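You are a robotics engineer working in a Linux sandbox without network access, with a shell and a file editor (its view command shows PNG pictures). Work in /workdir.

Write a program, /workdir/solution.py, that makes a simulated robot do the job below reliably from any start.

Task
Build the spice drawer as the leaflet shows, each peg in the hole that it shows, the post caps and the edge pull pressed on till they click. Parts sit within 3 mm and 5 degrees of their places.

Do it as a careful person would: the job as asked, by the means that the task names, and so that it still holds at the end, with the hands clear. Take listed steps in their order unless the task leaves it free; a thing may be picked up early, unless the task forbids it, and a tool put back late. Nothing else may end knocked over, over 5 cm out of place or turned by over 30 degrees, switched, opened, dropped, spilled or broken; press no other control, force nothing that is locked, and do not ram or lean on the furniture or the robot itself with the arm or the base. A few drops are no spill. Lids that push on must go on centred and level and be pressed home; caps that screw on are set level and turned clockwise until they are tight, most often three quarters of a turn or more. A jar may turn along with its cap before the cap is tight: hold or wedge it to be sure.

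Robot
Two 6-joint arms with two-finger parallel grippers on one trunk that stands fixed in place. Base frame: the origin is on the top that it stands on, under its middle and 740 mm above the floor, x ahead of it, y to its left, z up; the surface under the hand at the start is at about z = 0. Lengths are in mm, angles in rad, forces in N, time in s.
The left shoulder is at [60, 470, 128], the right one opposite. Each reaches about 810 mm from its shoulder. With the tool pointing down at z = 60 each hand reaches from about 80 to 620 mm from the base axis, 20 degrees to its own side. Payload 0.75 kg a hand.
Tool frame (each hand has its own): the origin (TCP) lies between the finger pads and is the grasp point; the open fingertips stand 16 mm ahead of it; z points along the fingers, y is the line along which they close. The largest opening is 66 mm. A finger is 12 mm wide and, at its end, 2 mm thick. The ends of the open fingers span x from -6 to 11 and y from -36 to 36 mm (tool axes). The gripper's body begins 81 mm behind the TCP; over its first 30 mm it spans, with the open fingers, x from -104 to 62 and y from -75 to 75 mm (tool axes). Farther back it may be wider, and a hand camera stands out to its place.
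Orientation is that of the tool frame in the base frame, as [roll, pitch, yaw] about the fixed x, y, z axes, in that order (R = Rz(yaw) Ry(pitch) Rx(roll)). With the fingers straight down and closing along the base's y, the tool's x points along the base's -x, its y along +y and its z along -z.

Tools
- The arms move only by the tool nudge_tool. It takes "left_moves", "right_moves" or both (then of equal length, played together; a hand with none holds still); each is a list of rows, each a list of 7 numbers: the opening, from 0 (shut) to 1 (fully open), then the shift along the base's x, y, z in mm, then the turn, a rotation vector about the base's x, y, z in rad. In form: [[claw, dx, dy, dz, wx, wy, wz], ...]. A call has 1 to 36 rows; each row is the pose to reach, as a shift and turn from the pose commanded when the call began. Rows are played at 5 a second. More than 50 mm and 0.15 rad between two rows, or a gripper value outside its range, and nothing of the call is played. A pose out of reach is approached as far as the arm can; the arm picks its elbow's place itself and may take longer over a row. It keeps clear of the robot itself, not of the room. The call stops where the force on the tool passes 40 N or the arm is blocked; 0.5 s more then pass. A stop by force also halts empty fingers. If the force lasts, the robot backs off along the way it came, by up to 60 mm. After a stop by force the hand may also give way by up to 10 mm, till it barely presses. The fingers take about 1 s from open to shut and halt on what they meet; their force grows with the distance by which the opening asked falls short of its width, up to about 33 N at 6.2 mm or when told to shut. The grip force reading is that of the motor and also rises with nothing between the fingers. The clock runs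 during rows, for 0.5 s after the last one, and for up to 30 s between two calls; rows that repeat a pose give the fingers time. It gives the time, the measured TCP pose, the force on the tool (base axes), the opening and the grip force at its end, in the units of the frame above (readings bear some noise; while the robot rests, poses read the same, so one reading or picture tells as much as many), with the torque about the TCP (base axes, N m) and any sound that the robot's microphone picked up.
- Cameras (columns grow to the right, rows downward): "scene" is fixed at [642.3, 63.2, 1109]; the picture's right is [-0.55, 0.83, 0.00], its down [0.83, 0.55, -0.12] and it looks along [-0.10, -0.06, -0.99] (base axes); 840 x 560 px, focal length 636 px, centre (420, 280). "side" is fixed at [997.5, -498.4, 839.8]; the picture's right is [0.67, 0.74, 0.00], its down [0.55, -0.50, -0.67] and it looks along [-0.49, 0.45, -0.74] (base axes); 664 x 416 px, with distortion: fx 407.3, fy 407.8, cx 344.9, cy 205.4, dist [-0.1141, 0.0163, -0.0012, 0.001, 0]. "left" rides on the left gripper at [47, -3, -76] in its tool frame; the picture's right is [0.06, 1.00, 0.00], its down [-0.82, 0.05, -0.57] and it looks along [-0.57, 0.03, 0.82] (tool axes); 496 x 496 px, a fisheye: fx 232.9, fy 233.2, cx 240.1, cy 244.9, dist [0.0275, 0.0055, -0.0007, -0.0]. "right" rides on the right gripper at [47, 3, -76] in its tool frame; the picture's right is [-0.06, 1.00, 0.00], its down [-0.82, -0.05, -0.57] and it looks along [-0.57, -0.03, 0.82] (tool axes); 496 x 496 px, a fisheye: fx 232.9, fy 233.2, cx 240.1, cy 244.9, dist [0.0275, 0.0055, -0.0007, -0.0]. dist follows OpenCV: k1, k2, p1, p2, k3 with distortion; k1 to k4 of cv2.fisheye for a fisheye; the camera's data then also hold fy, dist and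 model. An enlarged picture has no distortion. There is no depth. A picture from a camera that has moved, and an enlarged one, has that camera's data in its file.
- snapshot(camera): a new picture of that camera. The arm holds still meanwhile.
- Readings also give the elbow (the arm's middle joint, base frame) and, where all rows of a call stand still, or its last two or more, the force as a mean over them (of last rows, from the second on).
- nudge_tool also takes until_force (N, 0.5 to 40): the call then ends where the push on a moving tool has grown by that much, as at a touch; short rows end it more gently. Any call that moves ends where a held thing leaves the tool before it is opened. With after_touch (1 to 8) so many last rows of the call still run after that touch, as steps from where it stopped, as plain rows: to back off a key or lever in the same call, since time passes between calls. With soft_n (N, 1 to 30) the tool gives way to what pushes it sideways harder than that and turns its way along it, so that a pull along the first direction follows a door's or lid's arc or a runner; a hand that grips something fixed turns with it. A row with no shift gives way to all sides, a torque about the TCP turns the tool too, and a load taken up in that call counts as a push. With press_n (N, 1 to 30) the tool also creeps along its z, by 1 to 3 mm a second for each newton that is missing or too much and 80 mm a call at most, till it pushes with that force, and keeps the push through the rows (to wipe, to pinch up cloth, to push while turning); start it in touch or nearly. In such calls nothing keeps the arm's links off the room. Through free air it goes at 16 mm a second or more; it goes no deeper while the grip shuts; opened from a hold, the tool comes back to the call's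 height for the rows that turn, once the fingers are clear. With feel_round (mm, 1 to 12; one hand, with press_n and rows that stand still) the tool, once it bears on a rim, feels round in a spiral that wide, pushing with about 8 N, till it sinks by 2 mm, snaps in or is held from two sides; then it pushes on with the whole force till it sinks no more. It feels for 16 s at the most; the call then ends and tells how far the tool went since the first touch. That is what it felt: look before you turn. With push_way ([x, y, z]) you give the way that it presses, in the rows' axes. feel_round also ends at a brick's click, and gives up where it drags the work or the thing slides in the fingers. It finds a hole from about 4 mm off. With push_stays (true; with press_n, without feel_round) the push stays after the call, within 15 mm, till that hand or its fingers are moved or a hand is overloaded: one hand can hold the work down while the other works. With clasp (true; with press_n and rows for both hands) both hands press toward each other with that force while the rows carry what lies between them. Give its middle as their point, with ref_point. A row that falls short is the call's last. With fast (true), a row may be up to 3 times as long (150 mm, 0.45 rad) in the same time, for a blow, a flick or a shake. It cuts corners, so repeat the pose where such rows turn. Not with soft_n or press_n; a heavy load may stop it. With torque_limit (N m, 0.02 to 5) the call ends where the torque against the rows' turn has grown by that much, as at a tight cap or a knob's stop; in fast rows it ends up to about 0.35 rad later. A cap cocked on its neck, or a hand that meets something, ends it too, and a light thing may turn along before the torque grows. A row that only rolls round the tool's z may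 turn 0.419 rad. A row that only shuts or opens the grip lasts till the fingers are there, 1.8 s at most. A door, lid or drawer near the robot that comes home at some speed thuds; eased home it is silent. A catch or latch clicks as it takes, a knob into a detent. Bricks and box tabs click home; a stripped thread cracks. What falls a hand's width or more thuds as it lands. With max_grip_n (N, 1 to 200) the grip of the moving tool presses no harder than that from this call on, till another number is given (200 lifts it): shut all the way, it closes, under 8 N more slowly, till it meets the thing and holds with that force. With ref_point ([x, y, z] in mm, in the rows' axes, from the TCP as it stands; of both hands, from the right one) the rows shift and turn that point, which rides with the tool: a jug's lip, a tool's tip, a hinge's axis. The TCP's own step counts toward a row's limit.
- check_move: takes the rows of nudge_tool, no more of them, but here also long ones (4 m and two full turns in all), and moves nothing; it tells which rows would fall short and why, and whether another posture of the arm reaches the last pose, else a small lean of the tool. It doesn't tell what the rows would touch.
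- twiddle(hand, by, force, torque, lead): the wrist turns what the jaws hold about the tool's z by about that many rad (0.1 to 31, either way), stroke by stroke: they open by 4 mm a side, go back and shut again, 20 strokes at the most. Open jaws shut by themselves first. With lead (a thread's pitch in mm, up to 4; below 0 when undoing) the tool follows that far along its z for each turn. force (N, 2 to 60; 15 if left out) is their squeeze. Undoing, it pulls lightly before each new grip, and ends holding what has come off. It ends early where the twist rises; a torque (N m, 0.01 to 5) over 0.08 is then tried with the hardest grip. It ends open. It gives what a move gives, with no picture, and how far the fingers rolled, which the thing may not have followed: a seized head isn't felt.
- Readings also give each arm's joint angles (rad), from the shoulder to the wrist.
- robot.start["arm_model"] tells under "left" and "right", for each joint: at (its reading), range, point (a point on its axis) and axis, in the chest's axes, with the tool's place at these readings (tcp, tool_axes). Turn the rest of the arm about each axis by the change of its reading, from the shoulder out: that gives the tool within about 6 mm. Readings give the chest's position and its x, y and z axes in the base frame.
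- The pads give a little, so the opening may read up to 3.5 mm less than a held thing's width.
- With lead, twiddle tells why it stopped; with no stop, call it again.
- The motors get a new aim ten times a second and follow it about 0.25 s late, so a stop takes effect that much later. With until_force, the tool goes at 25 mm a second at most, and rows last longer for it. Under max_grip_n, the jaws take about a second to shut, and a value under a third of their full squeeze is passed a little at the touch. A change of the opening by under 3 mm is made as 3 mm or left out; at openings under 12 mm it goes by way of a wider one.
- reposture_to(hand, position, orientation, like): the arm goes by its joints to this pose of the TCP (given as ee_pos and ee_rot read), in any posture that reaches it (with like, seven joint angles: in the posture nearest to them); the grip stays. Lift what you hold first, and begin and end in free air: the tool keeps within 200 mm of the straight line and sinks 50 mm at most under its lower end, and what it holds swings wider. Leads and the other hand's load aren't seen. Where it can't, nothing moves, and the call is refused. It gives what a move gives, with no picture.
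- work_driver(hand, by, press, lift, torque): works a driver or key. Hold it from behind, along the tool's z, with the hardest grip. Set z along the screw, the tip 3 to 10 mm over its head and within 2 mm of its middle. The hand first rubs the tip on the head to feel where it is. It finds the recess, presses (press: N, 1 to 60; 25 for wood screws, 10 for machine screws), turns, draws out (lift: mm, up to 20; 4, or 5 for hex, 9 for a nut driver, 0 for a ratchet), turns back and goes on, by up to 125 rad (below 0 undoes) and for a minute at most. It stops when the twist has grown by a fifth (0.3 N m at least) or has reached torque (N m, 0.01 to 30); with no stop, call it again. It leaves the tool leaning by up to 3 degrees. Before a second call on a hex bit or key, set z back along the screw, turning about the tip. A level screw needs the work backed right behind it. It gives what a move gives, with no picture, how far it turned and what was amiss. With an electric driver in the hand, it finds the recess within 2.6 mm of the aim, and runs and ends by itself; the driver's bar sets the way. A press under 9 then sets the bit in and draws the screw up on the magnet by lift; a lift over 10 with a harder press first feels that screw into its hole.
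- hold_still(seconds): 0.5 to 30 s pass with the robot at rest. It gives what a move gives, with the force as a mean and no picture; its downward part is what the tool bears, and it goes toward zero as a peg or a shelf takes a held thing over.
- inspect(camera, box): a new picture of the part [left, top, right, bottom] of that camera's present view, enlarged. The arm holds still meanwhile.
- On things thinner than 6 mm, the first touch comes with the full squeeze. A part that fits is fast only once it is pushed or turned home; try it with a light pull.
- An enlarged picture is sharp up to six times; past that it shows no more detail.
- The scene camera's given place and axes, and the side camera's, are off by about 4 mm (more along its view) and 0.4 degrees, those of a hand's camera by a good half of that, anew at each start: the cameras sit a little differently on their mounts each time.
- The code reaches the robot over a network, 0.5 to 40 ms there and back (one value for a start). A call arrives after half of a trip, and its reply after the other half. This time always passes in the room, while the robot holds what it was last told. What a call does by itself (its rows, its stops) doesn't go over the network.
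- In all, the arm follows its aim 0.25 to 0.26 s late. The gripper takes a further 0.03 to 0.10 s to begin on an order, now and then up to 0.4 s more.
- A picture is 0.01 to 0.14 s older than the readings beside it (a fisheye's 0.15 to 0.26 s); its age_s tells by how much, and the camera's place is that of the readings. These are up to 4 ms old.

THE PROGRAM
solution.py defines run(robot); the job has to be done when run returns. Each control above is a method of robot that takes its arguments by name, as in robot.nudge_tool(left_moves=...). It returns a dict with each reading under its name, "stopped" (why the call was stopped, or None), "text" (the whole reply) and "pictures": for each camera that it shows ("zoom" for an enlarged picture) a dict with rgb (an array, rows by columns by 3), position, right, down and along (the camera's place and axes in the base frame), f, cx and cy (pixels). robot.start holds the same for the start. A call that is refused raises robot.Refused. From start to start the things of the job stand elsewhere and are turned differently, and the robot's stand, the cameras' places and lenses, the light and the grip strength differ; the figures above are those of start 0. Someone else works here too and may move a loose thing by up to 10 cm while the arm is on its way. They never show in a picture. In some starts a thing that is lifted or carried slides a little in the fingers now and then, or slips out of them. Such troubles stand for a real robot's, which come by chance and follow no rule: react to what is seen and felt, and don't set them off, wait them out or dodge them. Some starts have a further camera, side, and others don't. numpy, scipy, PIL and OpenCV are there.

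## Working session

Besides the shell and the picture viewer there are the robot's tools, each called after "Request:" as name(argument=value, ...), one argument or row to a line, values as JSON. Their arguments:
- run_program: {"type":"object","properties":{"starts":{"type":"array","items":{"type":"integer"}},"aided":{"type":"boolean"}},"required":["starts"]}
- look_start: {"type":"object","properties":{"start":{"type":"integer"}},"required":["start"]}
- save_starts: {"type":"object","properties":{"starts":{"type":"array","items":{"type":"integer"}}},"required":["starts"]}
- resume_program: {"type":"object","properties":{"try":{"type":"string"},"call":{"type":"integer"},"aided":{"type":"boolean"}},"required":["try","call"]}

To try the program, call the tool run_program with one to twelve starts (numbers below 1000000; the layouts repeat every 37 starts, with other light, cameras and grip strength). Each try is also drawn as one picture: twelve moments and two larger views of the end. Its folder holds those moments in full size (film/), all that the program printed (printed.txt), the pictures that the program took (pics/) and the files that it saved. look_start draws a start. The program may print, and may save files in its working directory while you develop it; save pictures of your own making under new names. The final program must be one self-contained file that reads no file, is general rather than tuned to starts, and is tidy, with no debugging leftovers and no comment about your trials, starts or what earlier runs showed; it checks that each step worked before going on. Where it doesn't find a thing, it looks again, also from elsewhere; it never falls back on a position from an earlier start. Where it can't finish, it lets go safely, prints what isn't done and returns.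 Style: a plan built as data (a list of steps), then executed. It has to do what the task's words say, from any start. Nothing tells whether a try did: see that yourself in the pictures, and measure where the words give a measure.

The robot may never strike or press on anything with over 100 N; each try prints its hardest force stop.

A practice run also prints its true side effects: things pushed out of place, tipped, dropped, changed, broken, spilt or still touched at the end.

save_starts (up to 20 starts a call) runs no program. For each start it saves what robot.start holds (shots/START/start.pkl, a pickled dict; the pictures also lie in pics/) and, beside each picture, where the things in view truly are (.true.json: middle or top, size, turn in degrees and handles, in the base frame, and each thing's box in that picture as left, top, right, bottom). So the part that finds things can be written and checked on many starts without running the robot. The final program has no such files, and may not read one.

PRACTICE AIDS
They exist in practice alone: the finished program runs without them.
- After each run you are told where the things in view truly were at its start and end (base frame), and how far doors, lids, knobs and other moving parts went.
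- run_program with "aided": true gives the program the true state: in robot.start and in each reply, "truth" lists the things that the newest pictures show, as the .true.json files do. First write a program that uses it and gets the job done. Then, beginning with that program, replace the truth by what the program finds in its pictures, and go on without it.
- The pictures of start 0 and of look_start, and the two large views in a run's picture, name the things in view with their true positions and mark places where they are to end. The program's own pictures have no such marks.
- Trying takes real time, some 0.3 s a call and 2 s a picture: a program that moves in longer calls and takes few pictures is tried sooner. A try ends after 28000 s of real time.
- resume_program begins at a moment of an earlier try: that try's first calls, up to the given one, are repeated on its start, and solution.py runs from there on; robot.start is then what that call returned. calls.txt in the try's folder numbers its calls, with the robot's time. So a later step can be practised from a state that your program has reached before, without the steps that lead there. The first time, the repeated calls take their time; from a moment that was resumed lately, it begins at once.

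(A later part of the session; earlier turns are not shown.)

```bash
cd /workdir; cat src/cell.py src/plan.py
```

```text
# ---------------------------------------------------------------- the robot among its things

TABLE = Blocks.of(box(-300, 1000, -1000, 1000, -100, 0))
ROBOT_FRAME = Blocks.of([box(-80, 90, -70, 70, 0, 1200)] + [square(half, 0, top, 60, 470 * side) for side in (-1, 1) for half, top in ((112, 45), (68, 175))])
PARKED = {hand: joints(SHOULDER[hand], tool_pose((300, 500 * side, 320), 0, 0.1)) for hand, side in SIDE.items()}
STANDING, LEANING, EDGE_ON = (4, 4, 0.4, 1.0, 0.3, 3), (3, 3, 0.4, 2, 2, 3), (1, 4, 0.4, 1.0, 0.3, 3)
HELD = (4, 0.8, 4, 0.8, 4, 0.8)
CAMERA_OFF = offset_grid((3, 3), (3, 3), 0, (2.5, 0.5), (2.5, 0.5), (1, 1))
GONE, SEEN, WELL_SEEN = 0.3, 0.45, 0.7
LEEWAY = 4.0


class Thing:
    """A part or a fixture. Its pose is kept in the frame of the thing or arm that holds it."""

    def __init__(self, kind, T, holder=None):
        self.kind, self.fitted, self.score = kind, False, WELL_SEEN
        self.put(T, holder)

    def put(self, T, holder=None):
        self.holder, self.local = holder, squared_up(T if holder is None else inv(holder.T) @ T)

    @property
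    def T(self):
        return self.local if self.holder is None else self.holder.T @ self.local

    @property
    def corners(self):
        return apply(self.T, self.kind.shape.corners)

    @property
    def pivot(self):
        """The frame in which it is apt to shift: between the pads if held, else under its middle, with z as upright as may be."""
        if isinstance(self.holder, Arm):
            return inv(self.local) @ PAD_MIDDLE @ rot_y(np.arctan2(*self.holder.T[2, [0, 2]]))
        return SAME if self.T[2, 2] > 0.9 else inv(self.T) @ pose(apply(self.T, self.kind.shape.middle))


class Cell:
    """The arms, the cameras, and what is known of the things on the table."""

    def __init__(self, robot):
        self.link = Link(robot)
        self.arms = left, right = [Arm(self.link, hand) for hand in SIDE]
        left.other, right.other = right, left
        self.scene = self.link.lenses["scene"].T
        self.things, self.board, self.home, self.wood, self.last_views = [], None, None, {}, []
        self.random = np.random.default_rng(0)

    def add(self, kind, T, holder=None):
        self.things.append(Thing(kind, T, holder))
        return self.things[-1]

    def forget(self, part):
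        part.fitted = False
        self.things.remove(part)

    @property
    def drawer(self):
        """The drawer bottom and all that is fitted to it."""
        return [t for t in self.things if t is self.board or t.fitted]

    @property
    def fixtures(self):
        return [t for t in self.things if t.kind in (BOTTOM_KIND, TRAY_KIND, RACK_KIND)]

    def in_the_way(self, part):
        """Whether a loose part lies on the drawer bottom or close by it."""
        return part.holder in (None, self.board) and part.kind.shape.blocks.at(part.T).clearance(BOTTOM.blocks.at(self.board.T), 60.0) < 60

    def loose(self, kind):
        return [t for t in self.things if t.kind is kind and not t.fitted]

    def lacks(self, kind):
        return sum(t.kind is kind for t in self.things) < STOCK.count(kind)

    def support(self, point, inset=0.0):
        """The fixture under a point, if there is one."""
        for fixture in self.fixtures:
            low, high = fixture.kind.shape.boxes[0]
            if (np.abs(apply(inv(fixture.T), point) - (low + high) / 2) < (high - low) / 2 - inset)[:2].all():
                return fixture
        return None

    def level(self, point, inset=0.0):
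        """The height of the top under a point."""
        fixture = self.support(point, inset)
        return fixture.T[2, 3] if fixture else 0.0

    # ---- keeping clear

    def obstacles(self, *but):
        standing = [t for t in self.things if t not in but and not isinstance(t.holder, Arm)]
        return Blocks.joined([TABLE, ROBOT_FRAME] + [t.kind.shape.blocks.at(t.T, t.kind.margin) for t in standing])

    @staticmethod
    def bulk(arm, read):
        """The arm's links, hand and load with the joints at these readings."""
        tools = arm.modelled(read, arm.error)
        parts = [link_blocks(arm.shoulder, read + arm.error[:6]).at(SAME), hand_blocks(max(arm.width, 66 * arm.claw), margin=2).at(tools)]
        return Blocks.joined(parts + ([arm.load.kind.shape.blocks.at(tools @ arm.load.local)] if arm.load else []))

    def travel(self, arm, goal):
        """Takes an arm to a tool pose, or to joint readings, by a way that keeps clear of everything."""
        arm.renew_aim()
        arm.stand()
        arm.bias = SAME
        goal = goal if goal.ndim == 1 else arm.joints_for(goal)
        arm.swing(*self.clear_way(arm, arm.meant, goal), goal)

    def clear_way(self, arm, start, goal):
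        """Postures to pass between two others: the first detour that is clear, or else the best one, improved by small changes."""
        fixed = Blocks.joined([self.obstacles(), self.bulk(arm.other, arm.other.read_joints())])
        tight = self.bulk(arm, np.array([start, goal])).clearance(fixed, 30.0)

        def rated(vias):
            stops = [start, *vias, goal]
            path = np.vstack([np.linspace(a, b, int(np.abs(b - a).max() / 0.04) + 2) for a, b in zip(stops, stops[1:])])
            if (path[:, 4] < min(0.25, start[4], goal[4])).any() or (path < JOINT_LOW).any() or (path > JOINT_HIGH).any():
                return np.inf, np.inf, vias
            away = norm(forward(arm.base, path)[:, None, :3, 3] - forward(arm.base, np.array([start, goal]))[:, :3, 3])
            lack = np.maximum(np.minimum(22, (tight - 3 + 0.12 * away).min(1)) - self.bulk(arm, path).clearance(fixed, 22.0), 0)
            return lack.max() + lack.sum() / 10, lack.max(), vias

        best, detours = (np.inf, np.inf, []), self.detours(arm, start, goal)
        for _ in range(600):
            vias = next(detours, None)
            if vias is None:
                vias = np.array(list(best[2]) or [(start + goal) / 2])
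                vias = vias + self.random.normal(0, 0.15, vias.shape) * (self.random.random(vias.shape) < 0.3)
            best = min(best, rated(vias), key=lambda way: way[0])
            if best[0] == 0:
                break
        if best[0] > 0 or _ > 16: log('  travel', arm.hand[0], goal, 'tries', _, 'short %.1f' % best[1], tight)  #dev
        if best[1] > 8 or tight[1] < -LEEWAY:
            raise Trouble(f"there is no clear way for the {arm.hand} arm")
        return best[2]

    def travel_near(self, arm, poses):
        """Travels to the first of the tool poses that is within reach and well clear, or else to the clearest."""
        arm.bias = SAME
        read = arm.joints_for(np.array(poses))
        room = self.bulk(arm, read).clearance(self.obstacles(), 15.0)
        self.travel(arm, read[np.argmax(room - 100 * np.isinf(awkwardness(read + arm.error[:6])) - 100 * (read[:, 2] < 0.35))])

    def detours(self, arm, start, goal):
        """Lists of postures to pass on the way, the shortest first."""
        def raised(q, height):
            up = arm.joints_for(shifted(arm.modelled(q, arm.error), UP * height))
            return up if np.isfinite(awkwardness(up)) else q - [0, height / norm(forward(arm.base, q)[:2, 3] - arm.base[:2]), 0, 0, 0, 0]

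        for first, last in sorted(itertools.product((0, 50, 100, 170), repeat=2), key=sum):
            yield [raised(q, height) for q, height in ((start, first), (goal, last)) if height]
        for _ in range(100):
            first, last = self.random.choice((0, 30, 80, 150), 2)
            middle = start + (goal - start) * self.random.uniform(0.2, 0.8, 6) + self.random.normal([0, -0.3, 0.1, 0, 0, 0], 0.25)
            yield [raised(start, first), middle, raised(goal, last)]

    def back_off(self, arm):
        """Takes a hand straight out from among things: upward, or if empty along its fingers where that is clearer."""
        arm.stand()
        ways = []
        for way in [UP] + ([] if arm.load else [-arm.T[:3, 2]]):
            poses = shifted(arm.T, np.arange(0, 125, 8)[:, None] * way)
            read = arm.joints_for(poses)
            room = self.bulk(arm, read).clearance(self.obstacles(), 8.0)
            last = np.argmax(room - 100 * (read[:, 2] < min(0.45, read[0, 2])))
            ways.append((room[1:last + 1].min(initial=8.0), last, poses[last]))
        _, last, T = max(ways, key=lambda way: way[0])
        if last:
            arm.go(T, speed=6)

    def park(self, *arms):
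        for arm in arms or self.arms:
            if np.abs(arm.read_joints() - PARKED[arm.hand]).max() > 0.1:
                self.travel(arm, PARKED[arm.hand])

    # ---- looking

    def eye(self, camera):
        return next((arm.camera for arm in self.arms if arm.hand == camera), self.scene)

    def sight(self, views, free=(), used=(), sigma=None):
        """Sets up a fit of the free things (each with its spread) and, if sigma is given, the cameras, helped by the used things;
        all else only hides. Gives the sight, and the bodies of the things and of the cameras, these by their names."""
        cameras = {view.camera: Body(None, self.eye(view.camera), sigma) for view in views}

        def body(shape, T, holder, *more):
            carrier = cameras.get(holder.hand) if isinstance(holder, Arm) else None
            return Body(shape, T if carrier is None else inv(carrier.T) @ T, *more, carrier=carrier)

        things = {t: body(t.kind.shape, t.T, t.holder, free[t] if t in free else None, t in free or t in used, t.pivot) for t in self.things}
        robot = [body(shape, T, arm, None, False) for arm in self.arms for shape, T in arm.shapes]
        return Sight({view: cameras[view.camera] for view in views}, [*things.values(), *robot]), things | cameras

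    def from_above(self, free):
        """Fits things in a close-up from the scene camera; gives their bodies, and leaves it to the caller to believe them."""
        sight, bodies = self.sight([self.link.close_up("scene", self.scene, np.vstack([t.corners for t in free]))], free)
        sight.refine((10, 6, 3, 2))
        shown('above', sight, bodies, free, self)  #dev
        return bodies

    def from_hands(self, targets, free, used, offsets=None):
        """Fits things, and the cameras if there are used things to go by, in two pictures from each of the hands: a whole one and
        a close-up of its target points. The free things are first sought at the offsets. Gives the bodies."""
        pairs = [(self.link.picture(arm.hand), self.link.close_up(arm.hand, arm.camera, points, 3.0)) for arm, points in targets.items()]
        self.last_views = [view for pair in pairs for view in pair]
        dump(self, self.last_views, free, used, offsets)  #dev
        return self.fit_views(pairs, free, used, offsets)  #dev

    def fit_views(self, pairs, free, used, offsets):  #dev
        sight, bodies = self.sight(self.last_views, free, used, (2.5, 2.5, 2.5, 1, 1, 1) if used else None)
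        biases = {bodies[arm.hand]: arm.bias for arm in self.arms if arm.hand in bodies}
        starts = [inv(biases.get(b, SAME)) @ b.T for b in sight.free]
        scenery = [b for b in sight.bodies if b.used and b.carrier is None]
        for pair in pairs if used else ():
            camera = sight.views[pair[0]]
            Sight(dict.fromkeys(pair, camera), sight.bodies).only(camera, scenery, sight.search(camera, CAMERA_OFF, pair[:1], scenery))
        view, slack = (pairs[0][0], 2) if len(pairs) == 1 else (pairs[1][1], 3)
        for body in [bodies[t] for t in free if offsets is not None]:
            sight.only(body, [body], sight.search(body, offsets, [view], [body], slack, keep=4))
        sight.refine((4, 2), starts)
        shown('hand ' + ' '.join(pair[0].camera[0] for pair in pairs), sight, bodies, free, self)  #dev
        for group in ([t for t in used if t not in free], [t for t in used if t is self.board]):
            scores, counts = np.array([(bodies[t].score, bodies[t].count) for t in group]).reshape(-1, 2).T
            if counts.sum() > 80 and scores @ counts < SEEN * counts.sum():
                raise Trouble("things aren't where they were")
        return bodies

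    def believe(self, bodies, things=()):
        """Takes over fitted poses: first those of the hands' cameras, then those of the things."""
        for arm in self.arms:
            if arm.hand in bodies:
                arm.correct(bodies[arm.hand].T)
        for thing in things:
            thing.put(bodies[thing].placed, thing.holder)

    def watch(self, arm, poses):
        """Takes the other hand to where it sees an arm's load from the side as that goes through the poses, and is out of its way."""
        watcher, part = arm.other, arm.load
        watcher.grip(66)
        watcher.bias = SAME
        tools = poses @ inv(part.local)
        swept = [self.bulk(arm, q) for q in arm.joints_for(np.array([arm.T, *tools, tools[-1] @ at(0, 0, -STAND_OFF)]))]
        points = part.kind.shape.points[self.random.permutation(len(part.kind.shape.points))[:60]]
        points = np.array([apply(T, points) for T in poses])
        grid = np.meshgrid(np.arange(0, 360, 15) * DEG, np.arange(30, 81, 12) * DEG, np.arange(4) * np.pi / 2, (0, 0.25), (130, 170, 220, 280, 350))
        heading, pitch, roll, lean, distance = (a.ravel() for a in grid)
        eyes = tool_pose(points.mean((0, 1)), heading, pitch) @ rot_z(roll) @ pose(-distance[:, None] * UP)
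        posts = eyes @ rot_y(lean) @ pose(-HAND_CAMERA)
        cost = awkwardness(watcher.posture(posts)) / 2 + 4 * (1 - np.abs(eyes[:, :3, 2] @ tools[0, :3, 1])) + distance / 150
        posts, cost = posts[np.isfinite(cost)], cost[np.isfinite(cost)]
        room = self.bulk(watcher, watcher.joints_for(posts)).clearance(Blocks.joined([self.obstacles(), *swept]), 40.0)
        cost += 2 * ramp(room, 40, 18) + 100 * ramp(room, 18, -20)
        posts, cost = posts[np.argsort(cost)[:80]], np.sort(cost)[:80]
        standing = [(t.kind.shape, t.T) for t in self.things if not isinstance(t.holder, Arm)]
        screens = [Group(standing + [(arm.shapes[0][0], T)]) for T in tools]
        fingers, lens = watcher.shapes[0][0], self.link.lenses[watcher.hand]
        for (i, T), (screen, P) in itertools.product(enumerate(posts), zip(screens, points)):
            camera = T @ watcher.camera_in_tool
            hidden = screen.hides(camera[:3, 3], P) | fingers.hides(HAND_CAMERA, apply(inv(T), P))
            cost[i] += 6 * (hidden | ~lens.inside(lens.project(apply(inv(camera), P)), 25)).mean() / len(poses)
        log('  watch %.1f' % cost.min(), (posts[cost.argmin()] @ watcher.camera_in_tool)[:3, 3] - points.mean((0, 1)), 'y', tools[0, :3, 1])  #dev
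        self.travel(watcher, posts[cost.argmin()])


# ---------------------------------------------------------------- choosing grips and hand-overs

PICK_SPREAD, PASS_SPREAD, RELEASE_SPREAD = 20.0, 17.0, 9.0
STAND_OFF, LIFT, HAND_OVER_COST = 45.0, 32.0, 2.5


@dataclass
class Grips:
    """Grips of one hand on a part: tool poses in the part's frame, widths and costs."""
    arm: object
    G: np.ndarray
    width: np.ndarray
    cost: np.ndarray

    def __getitem__(self, some):
        return Grips(self.arm, self.G[some], self.width[some], self.cost[some])

    def sample(self, count):
        """The best few and an even spread of the others that can be used."""
        order = np.argsort(self.cost)[:np.isfinite(self.cost).sum()]
        return self[order[np.unique((np.linspace(0, 1, count) ** 1.5 * (len(order) - 1)).astype(int))] if len(order) else order]


@dataclass
class Route:
    """The grips by which a part travels, and its poses where one hand passes it to the next."""
    cost: float
    grips: list
    meetings: list


def reach_cost(arm, tools, rise):
    """The worst awkwardness at a grip, backed off from it, and lifted with the part."""
    return np.max([awkwardness(arm.posture(T)) for T in (tools, tools @ at(0, 0, -STAND_OFF), shifted(tools, UP * rise))], 0)


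def tightness(tools, widths, spread, obstacles):
    """A cost for how near the hand comes to the obstacles on its way to a grip; infinite if it touches."""
    room = np.full(len(tools), 8.0)
    for width, back in itertools.product(np.unique(widths), (0, 0.4, 1)):
        some = (widths == width) & (room > 1)
        if some.any():
            hand = hand_blocks(min(66, width + spread), width).at(tools[some] @ at(0, 0, -back * STAND_OFF))
            room[some] = np.minimum(room[some], hand.clearance(obstacles, 8.0))
    return np.where(room > 1, 1.5 * ramp(room, 8, 1) ** 2, np.inf)


def access_cost(arm, tools, width, rise, spread, obstacles):
    """What it costs a hand to work at each of the tool poses."""
    cost, width = np.full(tools.shape[:-2], np.inf), np.broadcast_to(width, tools.shape[:-2])
    some = tools[..., 2, 2] < 0.1
    cost[some] = reach_cost(arm, tools[some], rise)
    some = np.isfinite(cost)
    cost[some] += tightness(tools[some], width[some], spread, obstacles)
    some = np.isfinite(cost)
    cost[some] += 2 / np.maximum(ramp(link_blocks(arm.shoulder, arm.posture(tools[some])).clearance(obstacles, 20.0), 4, 20), 1e-9) - 2
    return np.where(cost < 50, cost, np.inf)


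def grips_at(arm, kind, T, rise, spread, obstacles, extra=0.0):
    """All of a hand's grips on a part at T: one row for each turn that leaves the part the same."""
    G, width, weakness = kind.grips
    G = kind.turns[:, None] @ G
    return Grips(arm, G, np.broadcast_to(width, G.shape[:2]), access_cost(arm, T @ G, width, rise, spread, obstacles) + weakness + extra)


def meeting_tools(arm):
    """Poses over the middle of the table at which a hand can comfortably hold a part out."""
    grid = np.meshgrid((370, 430, 490), (-70, 0, 70), (200, 250), np.arange(-135, 16, 15) * DEG * arm.side,
                       np.arange(0, 1.7, 0.2), np.arange(-150, 151, 30) * DEG)
    x, y, z, heading, pitch, roll = (a.ravel() for a in grid)
    tools = tool_pose(np.c_[x, y, z], heading, pitch) @ rot_z(roll)
    cost = reach_cost(arm, tools, 0) + (z - 200) / 500
    return tools[cost < 1.2], cost[cost < 1.2]


def fitting_pairs(givers, takers, count):
    """For the cheapest givers' grips, the best of the takers' that can hold the part at the same time: a cost and two indices."""
    depths, radii = np.array([12, 2, -15, -45, -95, -150]), np.array([5, 7, 9, 14, 25, 35])
    spines = [g.G[:, None, :3, 3] + depths[:, None] * g.G[:, None, :3, 2] for g in (givers, takers)]
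    cost = givers.cost[:, None] + takers.cost
    for i, j in itertools.product(range(len(depths)), repeat=2):
        cost[norm(spines[0][:, None, i] - spines[1][:, j]) < radii[i] + radii[j]] = np.inf
    giving, taking = (hand_blocks(g.width.max() + spread, g.width.min(), 3.0) for g, spread in ((givers, RELEASE_SPREAD), (takers, PASS_SPREAD)))
    best, partner = np.full(len(cost), np.inf), np.zeros(len(cost), int)
    for _ in range(40):
        cost[cost >= np.minimum(best[:, None], np.sort(best)[:count][-1])] = np.inf
        a, b = np.unravel_index(np.argsort(cost, None)[:min(800, np.isfinite(cost).sum())], cost.shape)
        if not len(a):
            break
        between = inv(givers.G[a]) @ takers.G[b]
        room = taking.at(between).clearance(giving)
        some = room > 2.5
        for T in (between @ at(0, 0, -30), at(0, 0, 30) @ between):
            room[some] = np.minimum(room[some], taking.at(T[some]).clearance(giving))
        for i, j, total in zip(a, b, np.where(room > 2.5, cost[a, b] + 2 * ramp(room, 10, 2.5) ** 2, np.inf)):
            if total < best[i]:
                best[i], partner[i] = total, j
        cost[a, b] = np.inf
    return [(best[i], i, partner[i]) for i in np.argsort(best)[:count] if np.isfinite(best[i])]


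def hand_overs(kind, givers, tails, obstacles, count=30):
    """Routes that begin with one of the givers' grips and go on, by a hand-over, with one of the tails."""
    if not len(givers.G) or not tails:
        return []
    takers = Grips(givers.arm.other, *map(np.array, zip(*[(r.grips[0].G, r.grips[0].width, r.cost) for r in tails])))
    tools, ease = meeting_tools(givers.arm)
    routes = []
    for cost, i, j in fitting_pairs(givers, takers, count):
        parts = tools @ inv(givers.G[i])
        total = ease + reach_cost(takers.arm, parts @ takers.G[j], 0)
        best = np.argsort(total)[:60:4]
        sides = [Blocks.joined([hand_blocks(g.width + PASS_SPREAD).at(parts[best] @ g.G @ at(0, 0, -back)) for back in (0, STAND_OFF)]
                               + [link_blocks(g.arm.shoulder, g.arm.posture(parts[best] @ g.G))]) for g in (givers[i], takers[j])]
        room = Blocks.joined(sides + [kind.shape.blocks.at(parts[best])]).clearance(obstacles, 25.0)
        best = best[(room >= 25) & np.isfinite(total[best])]
        if len(best):
            routes.append(Route(cost + total[best[0]] + HAND_OVER_COST, [givers[i]] + tails[j].grips, [parts[best[0]]] + tails[j].meetings))
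    return routes


def best_route(kind, direct, givers, ends, obstacles, most=3):
    """The cheapest of the direct routes and those with hand-overs from the givers' grips to each arm's ends (as grips_at gives them)."""
    routes, tails, turns = [Route(np.inf, [], [])] + direct, {}, kind.turns[::max(1, len(kind.turns) // 8)]
    for arm in ends:
        last = Grips(arm, *kind.grips[:2], ends[arm].cost.min(0)).sample(220)
        tails[arm] = [Route(cost, [Grips(arm, T @ G, width, cost)], []) for T in turns for G, width, cost in zip(last.G, last.width, last.cost)]
    for more in reversed(range(most)):
        for grips in givers:
            least = grips.cost.min(initial=np.inf) + min([r.cost for r in tails[grips.arm.other]], default=np.inf) + HAND_OVER_COST
            if least < min(r.cost for r in routes):
                routes += hand_overs(kind, grips, tails[grips.arm.other], obstacles)
        if not more or np.isfinite(min(r.cost for r in routes)):
            break
        tails = {arm: hand_overs(kind, Grips(arm, *kind.grips).sample(120), tails[arm.other], obstacles, 120) for arm in ends}
    return min(routes, key=lambda r: r.cost)


def route_from_rest(kind, T, ends, obstacles, most):
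    """The cheapest route for a part that rests at T."""
    direct, givers = [], []
    for arm in ends:
        starts = grips_at(arm, kind, T, LIFT, PICK_SPREAD, obstacles)
        first = starts[starts.cost.argmin(0), np.arange(starts.cost.shape[1])]
        total = first.cost + ends[arm].cost.min(0)
        direct.append(Route(total.min(), [first[total.argmin()]], []))
        givers.append(first.sample(220))
    return best_route(kind, direct, givers, ends, obstacles, most)
```

```bash
cd /workdir; cat src/survey.py src/find.py
```

```text
# ---------------------------------------------------------------- taking stock

LEAFLET_LEAN = rot_y(-29.5 * DEG)
IN_RACK = [(BACK_KIND, at(-100, 0, 0, -90)), (RIBBED_KIND, at(-50, 0, 0, -90)), (PLAIN_KIND, at(0, 0, 0, 90)), (LONG_KIND, at(50, 0, 0, 90)),
           (SHORT_KIND, at(100, -75, 0, 90)), (SHORT_KIND, at(100, 75, 0, 90)), (FRONT_KIND, at(-150, 0, 0, 90))]
ON_TRAY = ([(CAP_KIND, at(40, y, 8.1)) for y in TRAY_ROW] + [(POST_KIND, at(-100, y)) for y in TRAY_ROW]
           + [(PULL_KIND, at(105, 0, 17.2))] + [(PEG_KIND, at(-30, y)) for y in TRAY_ROW])
PLACES = {RACK_KIND: IN_RACK, TRAY_KIND: ON_TRAY}
STOCK = [kind for kind, _ in IN_RACK + ON_TRAY]
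LOOKOUTS = [((400, 400, 300), -2.0, 0.1), ((470, 330, 250), -1.2, 0.0), ((400, 440, 250), 0.3, -0.2)]
ON_A_TOP = (8, 8, 0.01, 0.01, 0.01, 3)


def clear_the_view(cell):
    """Lifts each arm from the shoulder and swings it to its own side."""
    for arm in cell.arms:
        q = arm.read_joints()
        reach = norm(arm.T[:2, 3] - arm.base[:2])
        arm.swing(q - [0, max(0.02, (350 - arm.T[2, 3]) / reach), 0, 0, 0, 0], PARKED[arm.hand])
        arm.renew_aim()


def lookouts(cell):
    """Names one camera after another, with the arms placed anew for each view of the table."""
    cell.park()
    yield "scene"
    for arm in cell.arms:
        for point, heading, pitch in LOOKOUTS:
            cell.travel(arm, tool_pose(np.multiply(point, (1, arm.side, 1)), arm.side * heading, pitch))
            yield from ("scene", arm.hand)
        cell.park(arm)


def seek(cell, kind, finder, *more):
    """Looks from one place after another till the finder gives something."""
    for camera in lookouts(cell):
        found = finder(cell, camera, cell.link.picture(camera), kind, *more)
        if found is not None:
            cell.park()
            return found
    raise Trouble(f"the {kind.name} wasn't found")


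def unexplained(cell, camera, view, colour):
    """How much each pixel looks like the colour, leaving out the robot, the known parts and the leaflet."""
    sight, bodies = cell.sight([view])
    known = np.zeros((view.height, view.width), np.uint8)
    for body in set(sight.bodies) - {bodies[t] for t in cell.fixtures}:
        paint(known, view, SAME, body.shape, sight.in_camera(body, view))
    return likeness(view.tint - cell.wood.get(camera, cell.wood["scene"]), colour) * (1 - cv2.dilate(known, np.ones((3, 3))))


def best_fit(cell, camera, shape, poses, sigma, pivot=None, but=()):
    """Of rough poses of a shape, the one that fits a close-up best, as a body. The things in but hide nothing."""
    found = []
    for T in poses:
        view = cell.link.close_up(camera, cell.eye(camera), apply(T, shape.corners), 4.0)
        sight, bodies = cell.sight([view])
        body = Body(shape, T, sigma, pivot=inv(T) @ pose(apply(T, shape.middle)) if pivot is None else pivot)
        sight.bodies = [b for b in sight.bodies if b not in [bodies[t] for t in but]] + [body]
        sight.best_of(body, sight.search(body, offset_grid((9, 1), (9, 1), 0, 0, 0, (4, 1)), [view], [body], slack=3) + [body.T])
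        shown('fit ' + camera, sight, {None: body}, [None], cell)  #dev
        found.append(body)
    return max(found, key=lambda body: body.score * ramp(body.count, 0, 25), default=Body(shape, SAME))


def find_board(cell, camera, view, kind):
    """Finds the drawer bottom, and sets the scene camera's pose right by it."""
    board = Body(BOTTOM, spot_board(view, cell.eye(camera)), (20, 20, 0.01, 0.01, 0.01, 5))
    Sight({view: Body(None, cell.eye(camera))}, [board]).refine((5, 3))
    scene = Body(None, cell.scene, (4, 4, 8, 0.4, 0.4, 0.4))
    close = cell.link.close_up("scene", cell.scene, apply(board.T, BOTTOM.corners))
    if Sight({close: scene}, [board]).refine((12, 6, 3, 2)) < WELL_SEEN:
        return None
    cell.scene, cell.home, cell.wood["scene"] = scene.T, board.T, wood_tint(close, scene.T, board.T)
    return cell.add(kind, board.T)


def follow(cell, fixture):
    """Looks where a fixture stands now, with all that is on it, as it may have been pushed; gives how far it has gone."""
    before, corners = fixture.T, fixture.corners
    things = [t for t in cell.things if fixture in (t, t.holder)]
    group = Group([(t.kind.shape, inv(before) @ t.T) for t in things])
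    body = best_fit(cell, "scene", group, [before], ON_A_TOP, SAME, things)
    if body.score < 0.8 * fixture.score or gap(body.T, before)[0] > 5:
        view, rough = cell.link.picture("scene"), Body(group, before)
        poses = Sight({view: Body(None, cell.scene)}, [rough]).search(rough, offset_grid((111, 3), (111, 3), 0, 0, 0, (30, 1.5)), [view], [rough])
        moved = best_fit(cell, "scene", group, poses, ON_A_TOP, SAME, things)
        body = moved if moved.score > body.score + 0.05 else body
    log('  follow', fixture.kind.name, '%.2f' % body.score, vec(inv(before) @ body.T), 'from home %s' % vec(inv(cell.home) @ body.T) if fixture is cell.board else '')  #dev
    if body.score > SEEN:
        fixture.put(body.T)
        fixture.score = body.score
    elif fixture is cell.board:
        raise Trouble("the drawer bottom wasn't found again")
    return np.abs(corners - fixture.corners).max()


def find_leaflet(cell, camera, view, kind):
    rough = spot(view, cell.eye(camera), unexplained(cell, camera, view, kind.colour), LEAFLET, turned([LEAFLET_LEAN], range(-15, 16, 3)), 2)
    sheet = best_fit(cell, camera, LEAFLET, [T for _, T in rough], (15, 15, 3, 1, 2, 3), inv(LEAFLET_LEAN))
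    return cell.add(kind, sheet.T) if sheet.score > GONE else None


def read_leaflet(cell, camera, view, kind):
    """Gives the holes that the leaflet shows for the pegs."""
    sheet = cell.loose(kind)[0].T
    drawing = apply(sheet, [(0, y, z) for y in (70, 185) for z in (0, 100)])
    return read_drawing(cell.link.close_up(camera, cell.eye(camera), drawing), cell.eye(camera), sheet)


def find_holder(cell, camera, view, kind, top, marks):
    """Finds the rack or the tray by the first few parts on it."""
    places = PLACES[kind]
    group = Group([(k.shape, T) for k, T in places[:marks]])
    like = unexplained(cell, camera, view, places[0][0].colour)
    rough = spot(view, cell.eye(camera), like, group, turned([at(0, 0, top)], range(-24, 25, 3)), 3)
    body = best_fit(cell, camera, Group([(group, SAME), (kind.shape, SAME)]), [T for score, T in rough if score > 0.7 * rough[0][0]], ON_A_TOP)
    if body.score < SEEN:
        return None
    holder = cell.add(kind, body.T)
    for part, place in places:
        cell.add(part, body.T @ place, holder)
    return holder


def turn_about_if_wrong(cell, part, views):
    """Turns a part about in the mind if the pictures clearly show its marks so; says whether they did."""
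    middle, axes = apply(part.T, part.kind.shape.middle * (1, 0, 1)), part.T[:3, [1, 2] if part.kind.long else [0, 1]].T
    ways, evidence = [part.T, turned_about(part.T, middle, np.pi * max(axes, key=lambda axis: abs(axis[2])))], []
    for T in ways:
        part.put(T, part.holder)
        sight, _ = cell.sight(views)
        sight.bodies.append(Body(part.kind.marks, T, (0.5, 0.5, 0.5, 0.1, 0.1, 0.1)))
        sight.refine((5, 3))
        evidence.append((sight.bodies[-1].score - (0.3 if part.kind.long else 0.5)) * sight.bodies[-1].count)
    log('  marks', part.kind.name, np.array(evidence))  #dev
    wrong = evidence[1] > evidence[0] + 10
    part.put(ways[int(wrong)], part.holder)
    return wrong


def find_part(cell, camera, view, kind):
    """Looks all over the table for one more part of a kind, in each way that it can rest."""
    eye, stances = cell.eye(camera), []
    for rest in kind.rests:
        stances += turned([rest], range(0, 360 // (len(kind.turns) if abs(rest[2, 2]) > 0.9 else 1), 4 if kind.long else 15))
    like = unexplained(cell, camera, view, kind.colour)
    rough = spot(view, eye, like if kind.long else without_long_patches(view, eye, like, 140), kind.shape, stances, 5, level=cell.level)
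    body = best_fit(cell, camera, kind.shape, [T for score, T in rough if score > max(0.2, 0.7 * rough[0][0])], (8, 8, 1, 3, 3, 4))
    if body.score * ramp(body.count, 0, 25) < 0.5:
        return None
    middle, corners = apply(body.T, kind.shape.middle), apply(body.T, kind.shape.corners)
    ray = middle - eye[:3, 3]
    part = cell.add(kind, shifted(body.T, -ray / ray[2] * min(p[2] - cell.level(p, 4) for p in corners)), cell.support(middle))
    if kind.marks:
        turn_about_if_wrong(cell, part, [cell.link.close_up(camera, eye, around(apply(part.T, kind.shape.middle), 45), 5.0)])
    return part


def check_parts(cell):
    """Looks for each part where it was last, and in the empty places of the tray and the rack; forgets those that aren't there."""
    for fixture in cell.fixtures:
        for kind, place in PLACES.get(fixture.kind, ()):
            if cell.lacks(kind) and all(gap(fixture.T @ place, t.T)[0] > 15 for t in cell.things if t.kind is kind):
                cell.add(kind, fixture.T @ place, fixture)
    parts = [t for t in cell.things if t.kind in STOCK and not isinstance(t.holder, Arm)]
    while parts:
        near = [t for t in parts if t.holder is parts[0].holder and gap(t.T, parts[0].T)[0] < 350]
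        bodies = cell.from_above({part: (1, 1, 0.2, 0.3, 0.3, 1) for part in near})
        for part in near:
            parts.remove(part)
            if bodies[part].score < (0.6 * cell.board.score if part.fitted else SEEN) and bodies[part].count > 5:
                cell.forget(part)
            elif not part.fitted:
                part.put(bodies[part].T, part.holder)


def look_round(cell):
    """Takes stock of the fixtures and the parts from above."""
    for fixture in cell.fixtures:
        follow(cell, fixture)
    check_parts(cell)
    for kind in sorted(STOCK, key=lambda kind: -kind.shape.weight):
        if cell.lacks(kind):
            find_part(cell, "scene", cell.link.picture("scene"), kind)


def sight_board(cell, arm):
    """Has a hand look at the drawer bottom and the tray, and learn from it where it truly is."""
    view = cell.link.picture(arm.hand)
    sight, bodies = cell.sight([view], (), [t for t in cell.things if t.kind in (BOTTOM_KIND, TRAY_KIND, PEG_KIND)], (15, 15, 15, 4, 4, 4))
    camera, seen = bodies[arm.hand], [b for b in sight.bodies if b.used]
    grid = offset_grid(0, 0, (8, 8), (4, 0.7), (4, 0.7), (3, 1)) if arm.sightings else offset_grid(0, 0, (15, 15), (11, 1), (11, 1), (8, 2))
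    share = sight.best_of(camera, sight.search(camera, grid, [view], seen, slack=3, keep=3 if arm.sightings else 8) + [camera.T], (12, 8, 4, 2))
    shown('cal', sight, bodies, [], cell)  #dev
    if share > 0.5:
        before = arm.camera  #dev
        arm.learn(camera.T, camera.spread)
        cell.wood[arm.hand] = wood_tint(view, camera.T, cell.board.T)
        log('  cal %.2f' % share, vec(inv(before) @ camera.T), vec(inv(arm.camera) @ camera.T))  #dev


def sight_fingers(cell, arm):
    """Has a hand look at its own open fingers, to learn where its camera sits."""
    view = cell.link.picture(arm.hand)
    mount, fingers = Body(None, arm.mount, (2.3, 2.3, 2.3, 0.1, 0.1, 0.1)), Body(OPEN_FINGERS, SAME)
    sight = Sight({view: mount}, [fingers])
    if sight.best_of(mount, sight.search(mount, offset_grid((6, 0.7), (6, 0.7), (6, 1.5), 0, 0, 0), [view], [fingers], slack=1), (4, 3, 2)) > 0.7:
        log('mount', as_vector(inv(arm.mount) @ mount.T), fingers.score)  #dev
        arm.mount = mount.T


def calibrate(cell, arm):
    """Learns how an arm's readings err, from looks at the drawer bottom from a few sides."""
    side, arm.error, arm.sightings = arm.side, np.zeros(15), []
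    for offset, heading, pitch in [((10, 110, 190), -0.6, 0.45), ((-30, 60, 140), -1.4, 0.6), ((40, 110, 120), -0.3, 0.8), ((20, 60, 110), -0.9, 0.75)]:
        T = tool_pose(cell.board.T[:3, 3] + np.multiply(offset, (1, side, 1)), side * heading, pitch)
        while arm.posture(T)[2] < 0.95:
            T = shifted(T, (-5, 5 * side, 0))
        cell.travel(arm, T)
        if not arm.sightings:
            sight_fingers(cell, arm)
        sight_board(cell, arm)
    cell.park(arm)
    if follow(cell, cell.board) > 3 or len(arm.sightings) < 2:
        raise Trouble(f"the {arm.hand} hand didn't get a steady view of the drawer bottom")


# ---------------------------------------------------------------- finding things in a whole picture

def likeness(tint, colour):
    """How much each pixel, with its tint taken against that of the drawer bottom, looks like a colour."""
    red, blue, light = tint[..., 0], tint[..., 1], tint[..., 2]
    shade = np.minimum(light, 0)
    if colour == "green":
        return ramp(-red, 0.3, 0.5)
    if colour == "oak":
        return ramp(red + 0.09 * shade, 0.02, 0.07) * ramp(light, -1.3, -0.9)
    if colour in ("yellow", "brass"):
        return ramp(0.13 * shade - blue, *((0.08, 0.16) if colour == "yellow" else (0.25, 0.4)))
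    plain = ramp(blue - red, 0.15, 0.3) * ramp(red, -0.4, -0.3)
    return plain if colour == "black" else plain * ramp(light, -1.3, -0.9)


def wood_tint(view, camera, board):
    P = [(x, y, 0) for x in range(-90, 91, 10) for y in range(-110, 111, 10)]
    uv = view.project(apply(inv(camera) @ board, P))
    return np.median(sample(view.tint, uv[view.inside(uv)]), 0)


def paint(canvas, view, camera, shape, T, origin=(0, 0), value=1):
    for hull in shape.hulls:
        X = apply(inv(camera) @ T, hull)
        if X[:, 2].min() > 1:
            uv = np.clip(view.project(X) - origin, -2e4, 2e4)
            cv2.fillConvexPoly(canvas, np.round(cv2.convexHull(uv.astype(np.float32)) * 16).astype(np.int32), value, shift=4)
    return canvas


def without_long_patches(view, camera, like, most):
    """Leaves out the patches that reach farther than most across the table, such as tape on the floor."""
    _, patches, boxes, _ = cv2.connectedComponentsWithStats((like > 0.3).astype(np.uint8))
    long = [norm(view.on_level(camera, b[:2], 0) - view.on_level(camera, b[:2] + b[2:4], 0)) > most for b in boxes]
    return like * ~np.array(long)[patches]


def spot(view, camera, like, shape, stances, keep=6, step=110.0, level=lambda place: 0.0):
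    """The poses, best first, at which the shape's silhouette covers what looks like it and its surroundings don't."""
    margin = max(view.width, view.height)
    like = np.pad(like.astype(np.float32) - 0.3, margin)
    found, back = [], inv(camera)
    for seed in [np.array([x, y, 0.0]) for x in np.arange(150, 760, step) for y in np.arange(-605, 610, step)]:
        X = apply(back, seed + apply(stances[0], shape.middle) * UP)
        if X[2] < 40 or not view.inside(view.project(X), -20):
            continue
        scale = view.f / np.linalg.norm(X)
        reach, rim = int(0.65 * step * scale) + 2, int(4 * scale) + 2
        for stance in stances:
            T = shifted(stance, seed - apply(stance, shape.middle) * [1, 1, 0])
            uv = view.project(apply(back @ T, shape.corners))
            low, high = np.floor(uv.min(0)).astype(int) - rim - 1, np.ceil(uv.max(0)).astype(int) + rim + 2
            a, b = low - reach + margin, high + reach + margin
            if a.min() < 0 or b[0] > like.shape[1] or b[1] > like.shape[0]:
                continue
            window = like[a[1]:b[1], a[0]:b[0]]
            inner = paint(np.zeros((high - low)[::-1], np.uint8), view, camera, shape, T, low)
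            if (window > 0.2).sum() < 0.25 * inner.sum():
                continue
            outer = cv2.dilate(inner, np.ones((2 * rim + 1,) * 2, np.uint8)) - inner
            match = cv2.matchTemplate(window, (inner / max(inner.sum(), 1) - outer / max(outer.sum(), 1)).astype(np.float32), cv2.TM_CCORR)
            _, score, _, peak = cv2.minMaxLoc(match)
            middle = apply(T, shape.middle)
            pixel = view.project(apply(back, middle)) + peak - reach
            floor = level(view.on_level(camera, pixel, middle[2]))
            found.append((score, shifted(T, view.on_level(camera, pixel, middle[2] + floor) - middle)))
    chosen = []
    for score, T in sorted(found, key=lambda f: -f[0]):
        if all(np.abs(apply(T, shape.corners) - apply(other, shape.corners)).max() > 25 for _, other in chosen):
            chosen.append((score, T))
            if len(chosen) == keep:
                break
    return chosen


def turned(rests, degrees):
    return [rot_z(a * DEG) @ rest for rest in rests for a in degrees]


def spot_board(view, camera):
    """The rough pose of the drawer bottom, from its pattern of holes."""
    xs, ys = np.arange(50, 900, 2.0), np.arange(-600, 600, 2.0)
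    plan, seen = plan_view(view, camera, SAME, xs, ys, BOARD_TOP)
    grey = np.log(plan.sum(2, dtype=np.float32) + 60)
    darker = cv2.morphologyEx(grey, cv2.MORPH_BLACKHAT, cv2.getStructuringElement(cv2.MORPH_ELLIPSE, (11, 11)))
    spots = np.clip(cv2.GaussianBlur(darker, (0, 0), 1.0), 0, 0.35) * seen
    between = [(x + 22, y) for x, y in HOLES] + [(x, y - 17) for x, y in HOLES]
    marks = [(x, y, 1.0) for x, y in HOLES] + [(x, y, 1.5) for x, y in SOCKETS] + [(x, y, -0.6) for x, y in between]
    best, m = (-1.0, None), 90
    for yaw in np.arange(-60, 61, 1.5) * DEG:
        score = np.zeros((len(xs) - 2 * m, len(ys) - 2 * m), np.float32)
        for x, y, weight in marks:
            i, j = np.round(rot_z(yaw)[:2, :2] @ [x, y] / 2).astype(int) + m
            score += weight * spots[i:i + score.shape[0], j:j + score.shape[1]]
        i, j = np.unravel_index(score.argmax(), score.shape)
        if score[i, j] > best[0]:
            best = score[i, j], at(xs[i + m], ys[j + m], BOARD_TOP, yaw / DEG)
    return best[1]


def read_drawing(view, camera, leaflet):
    """The holes in which the leaflet's view from above shows pegs, or None if it can't be made out."""
    step, scale = 0.3, 0.264
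    sheet = leaflet @ rot_y(np.pi / 2)
    downs, acrosses = np.arange(-120, 20, step), np.arange(40, 220, step)
    flat = np.log(plan_view(view, camera, sheet, downs, acrosses)[0].astype(np.float32) + 4)
    light = cv2.blur(flat.mean(2), (13, 13))
    offsets = np.round(np.array(SOCKETS) * scale / step).astype(int)
    m = np.abs(offsets).max() + 10
    darkest = np.max([light[m + i:i - m, m + j:j - m] for i, j in offsets], 0)
    middle = np.array(np.unravel_index(darkest.argmin(), darkest.shape)) + m
    caps = []
    for i, j in middle + offsets:
        near = cv2.blur(flat.mean(2), (19, 19))[i - 9:i + 10, j - 9:j + 10]
        caps.append(np.array(np.unravel_index(near.argmin(), near.shape)) + [i - 9, j - 9])
    warp = cv2.getPerspectiveTransform(np.float32(SOCKETS), np.float32(caps))
    cells = cv2.perspectiveTransform(np.float32([HOLES]), warp)[0]
    green = sample(cv2.GaussianBlur(flat[..., 1] - flat[..., 0], (0, 0), 2.5), cells[:, ::-1])
    order = np.argsort(-green)
    if green[order[3]] - green[order[4]] < 0.15:
        return None
    return [HOLES[i] for i in sorted(order[:4])]
```

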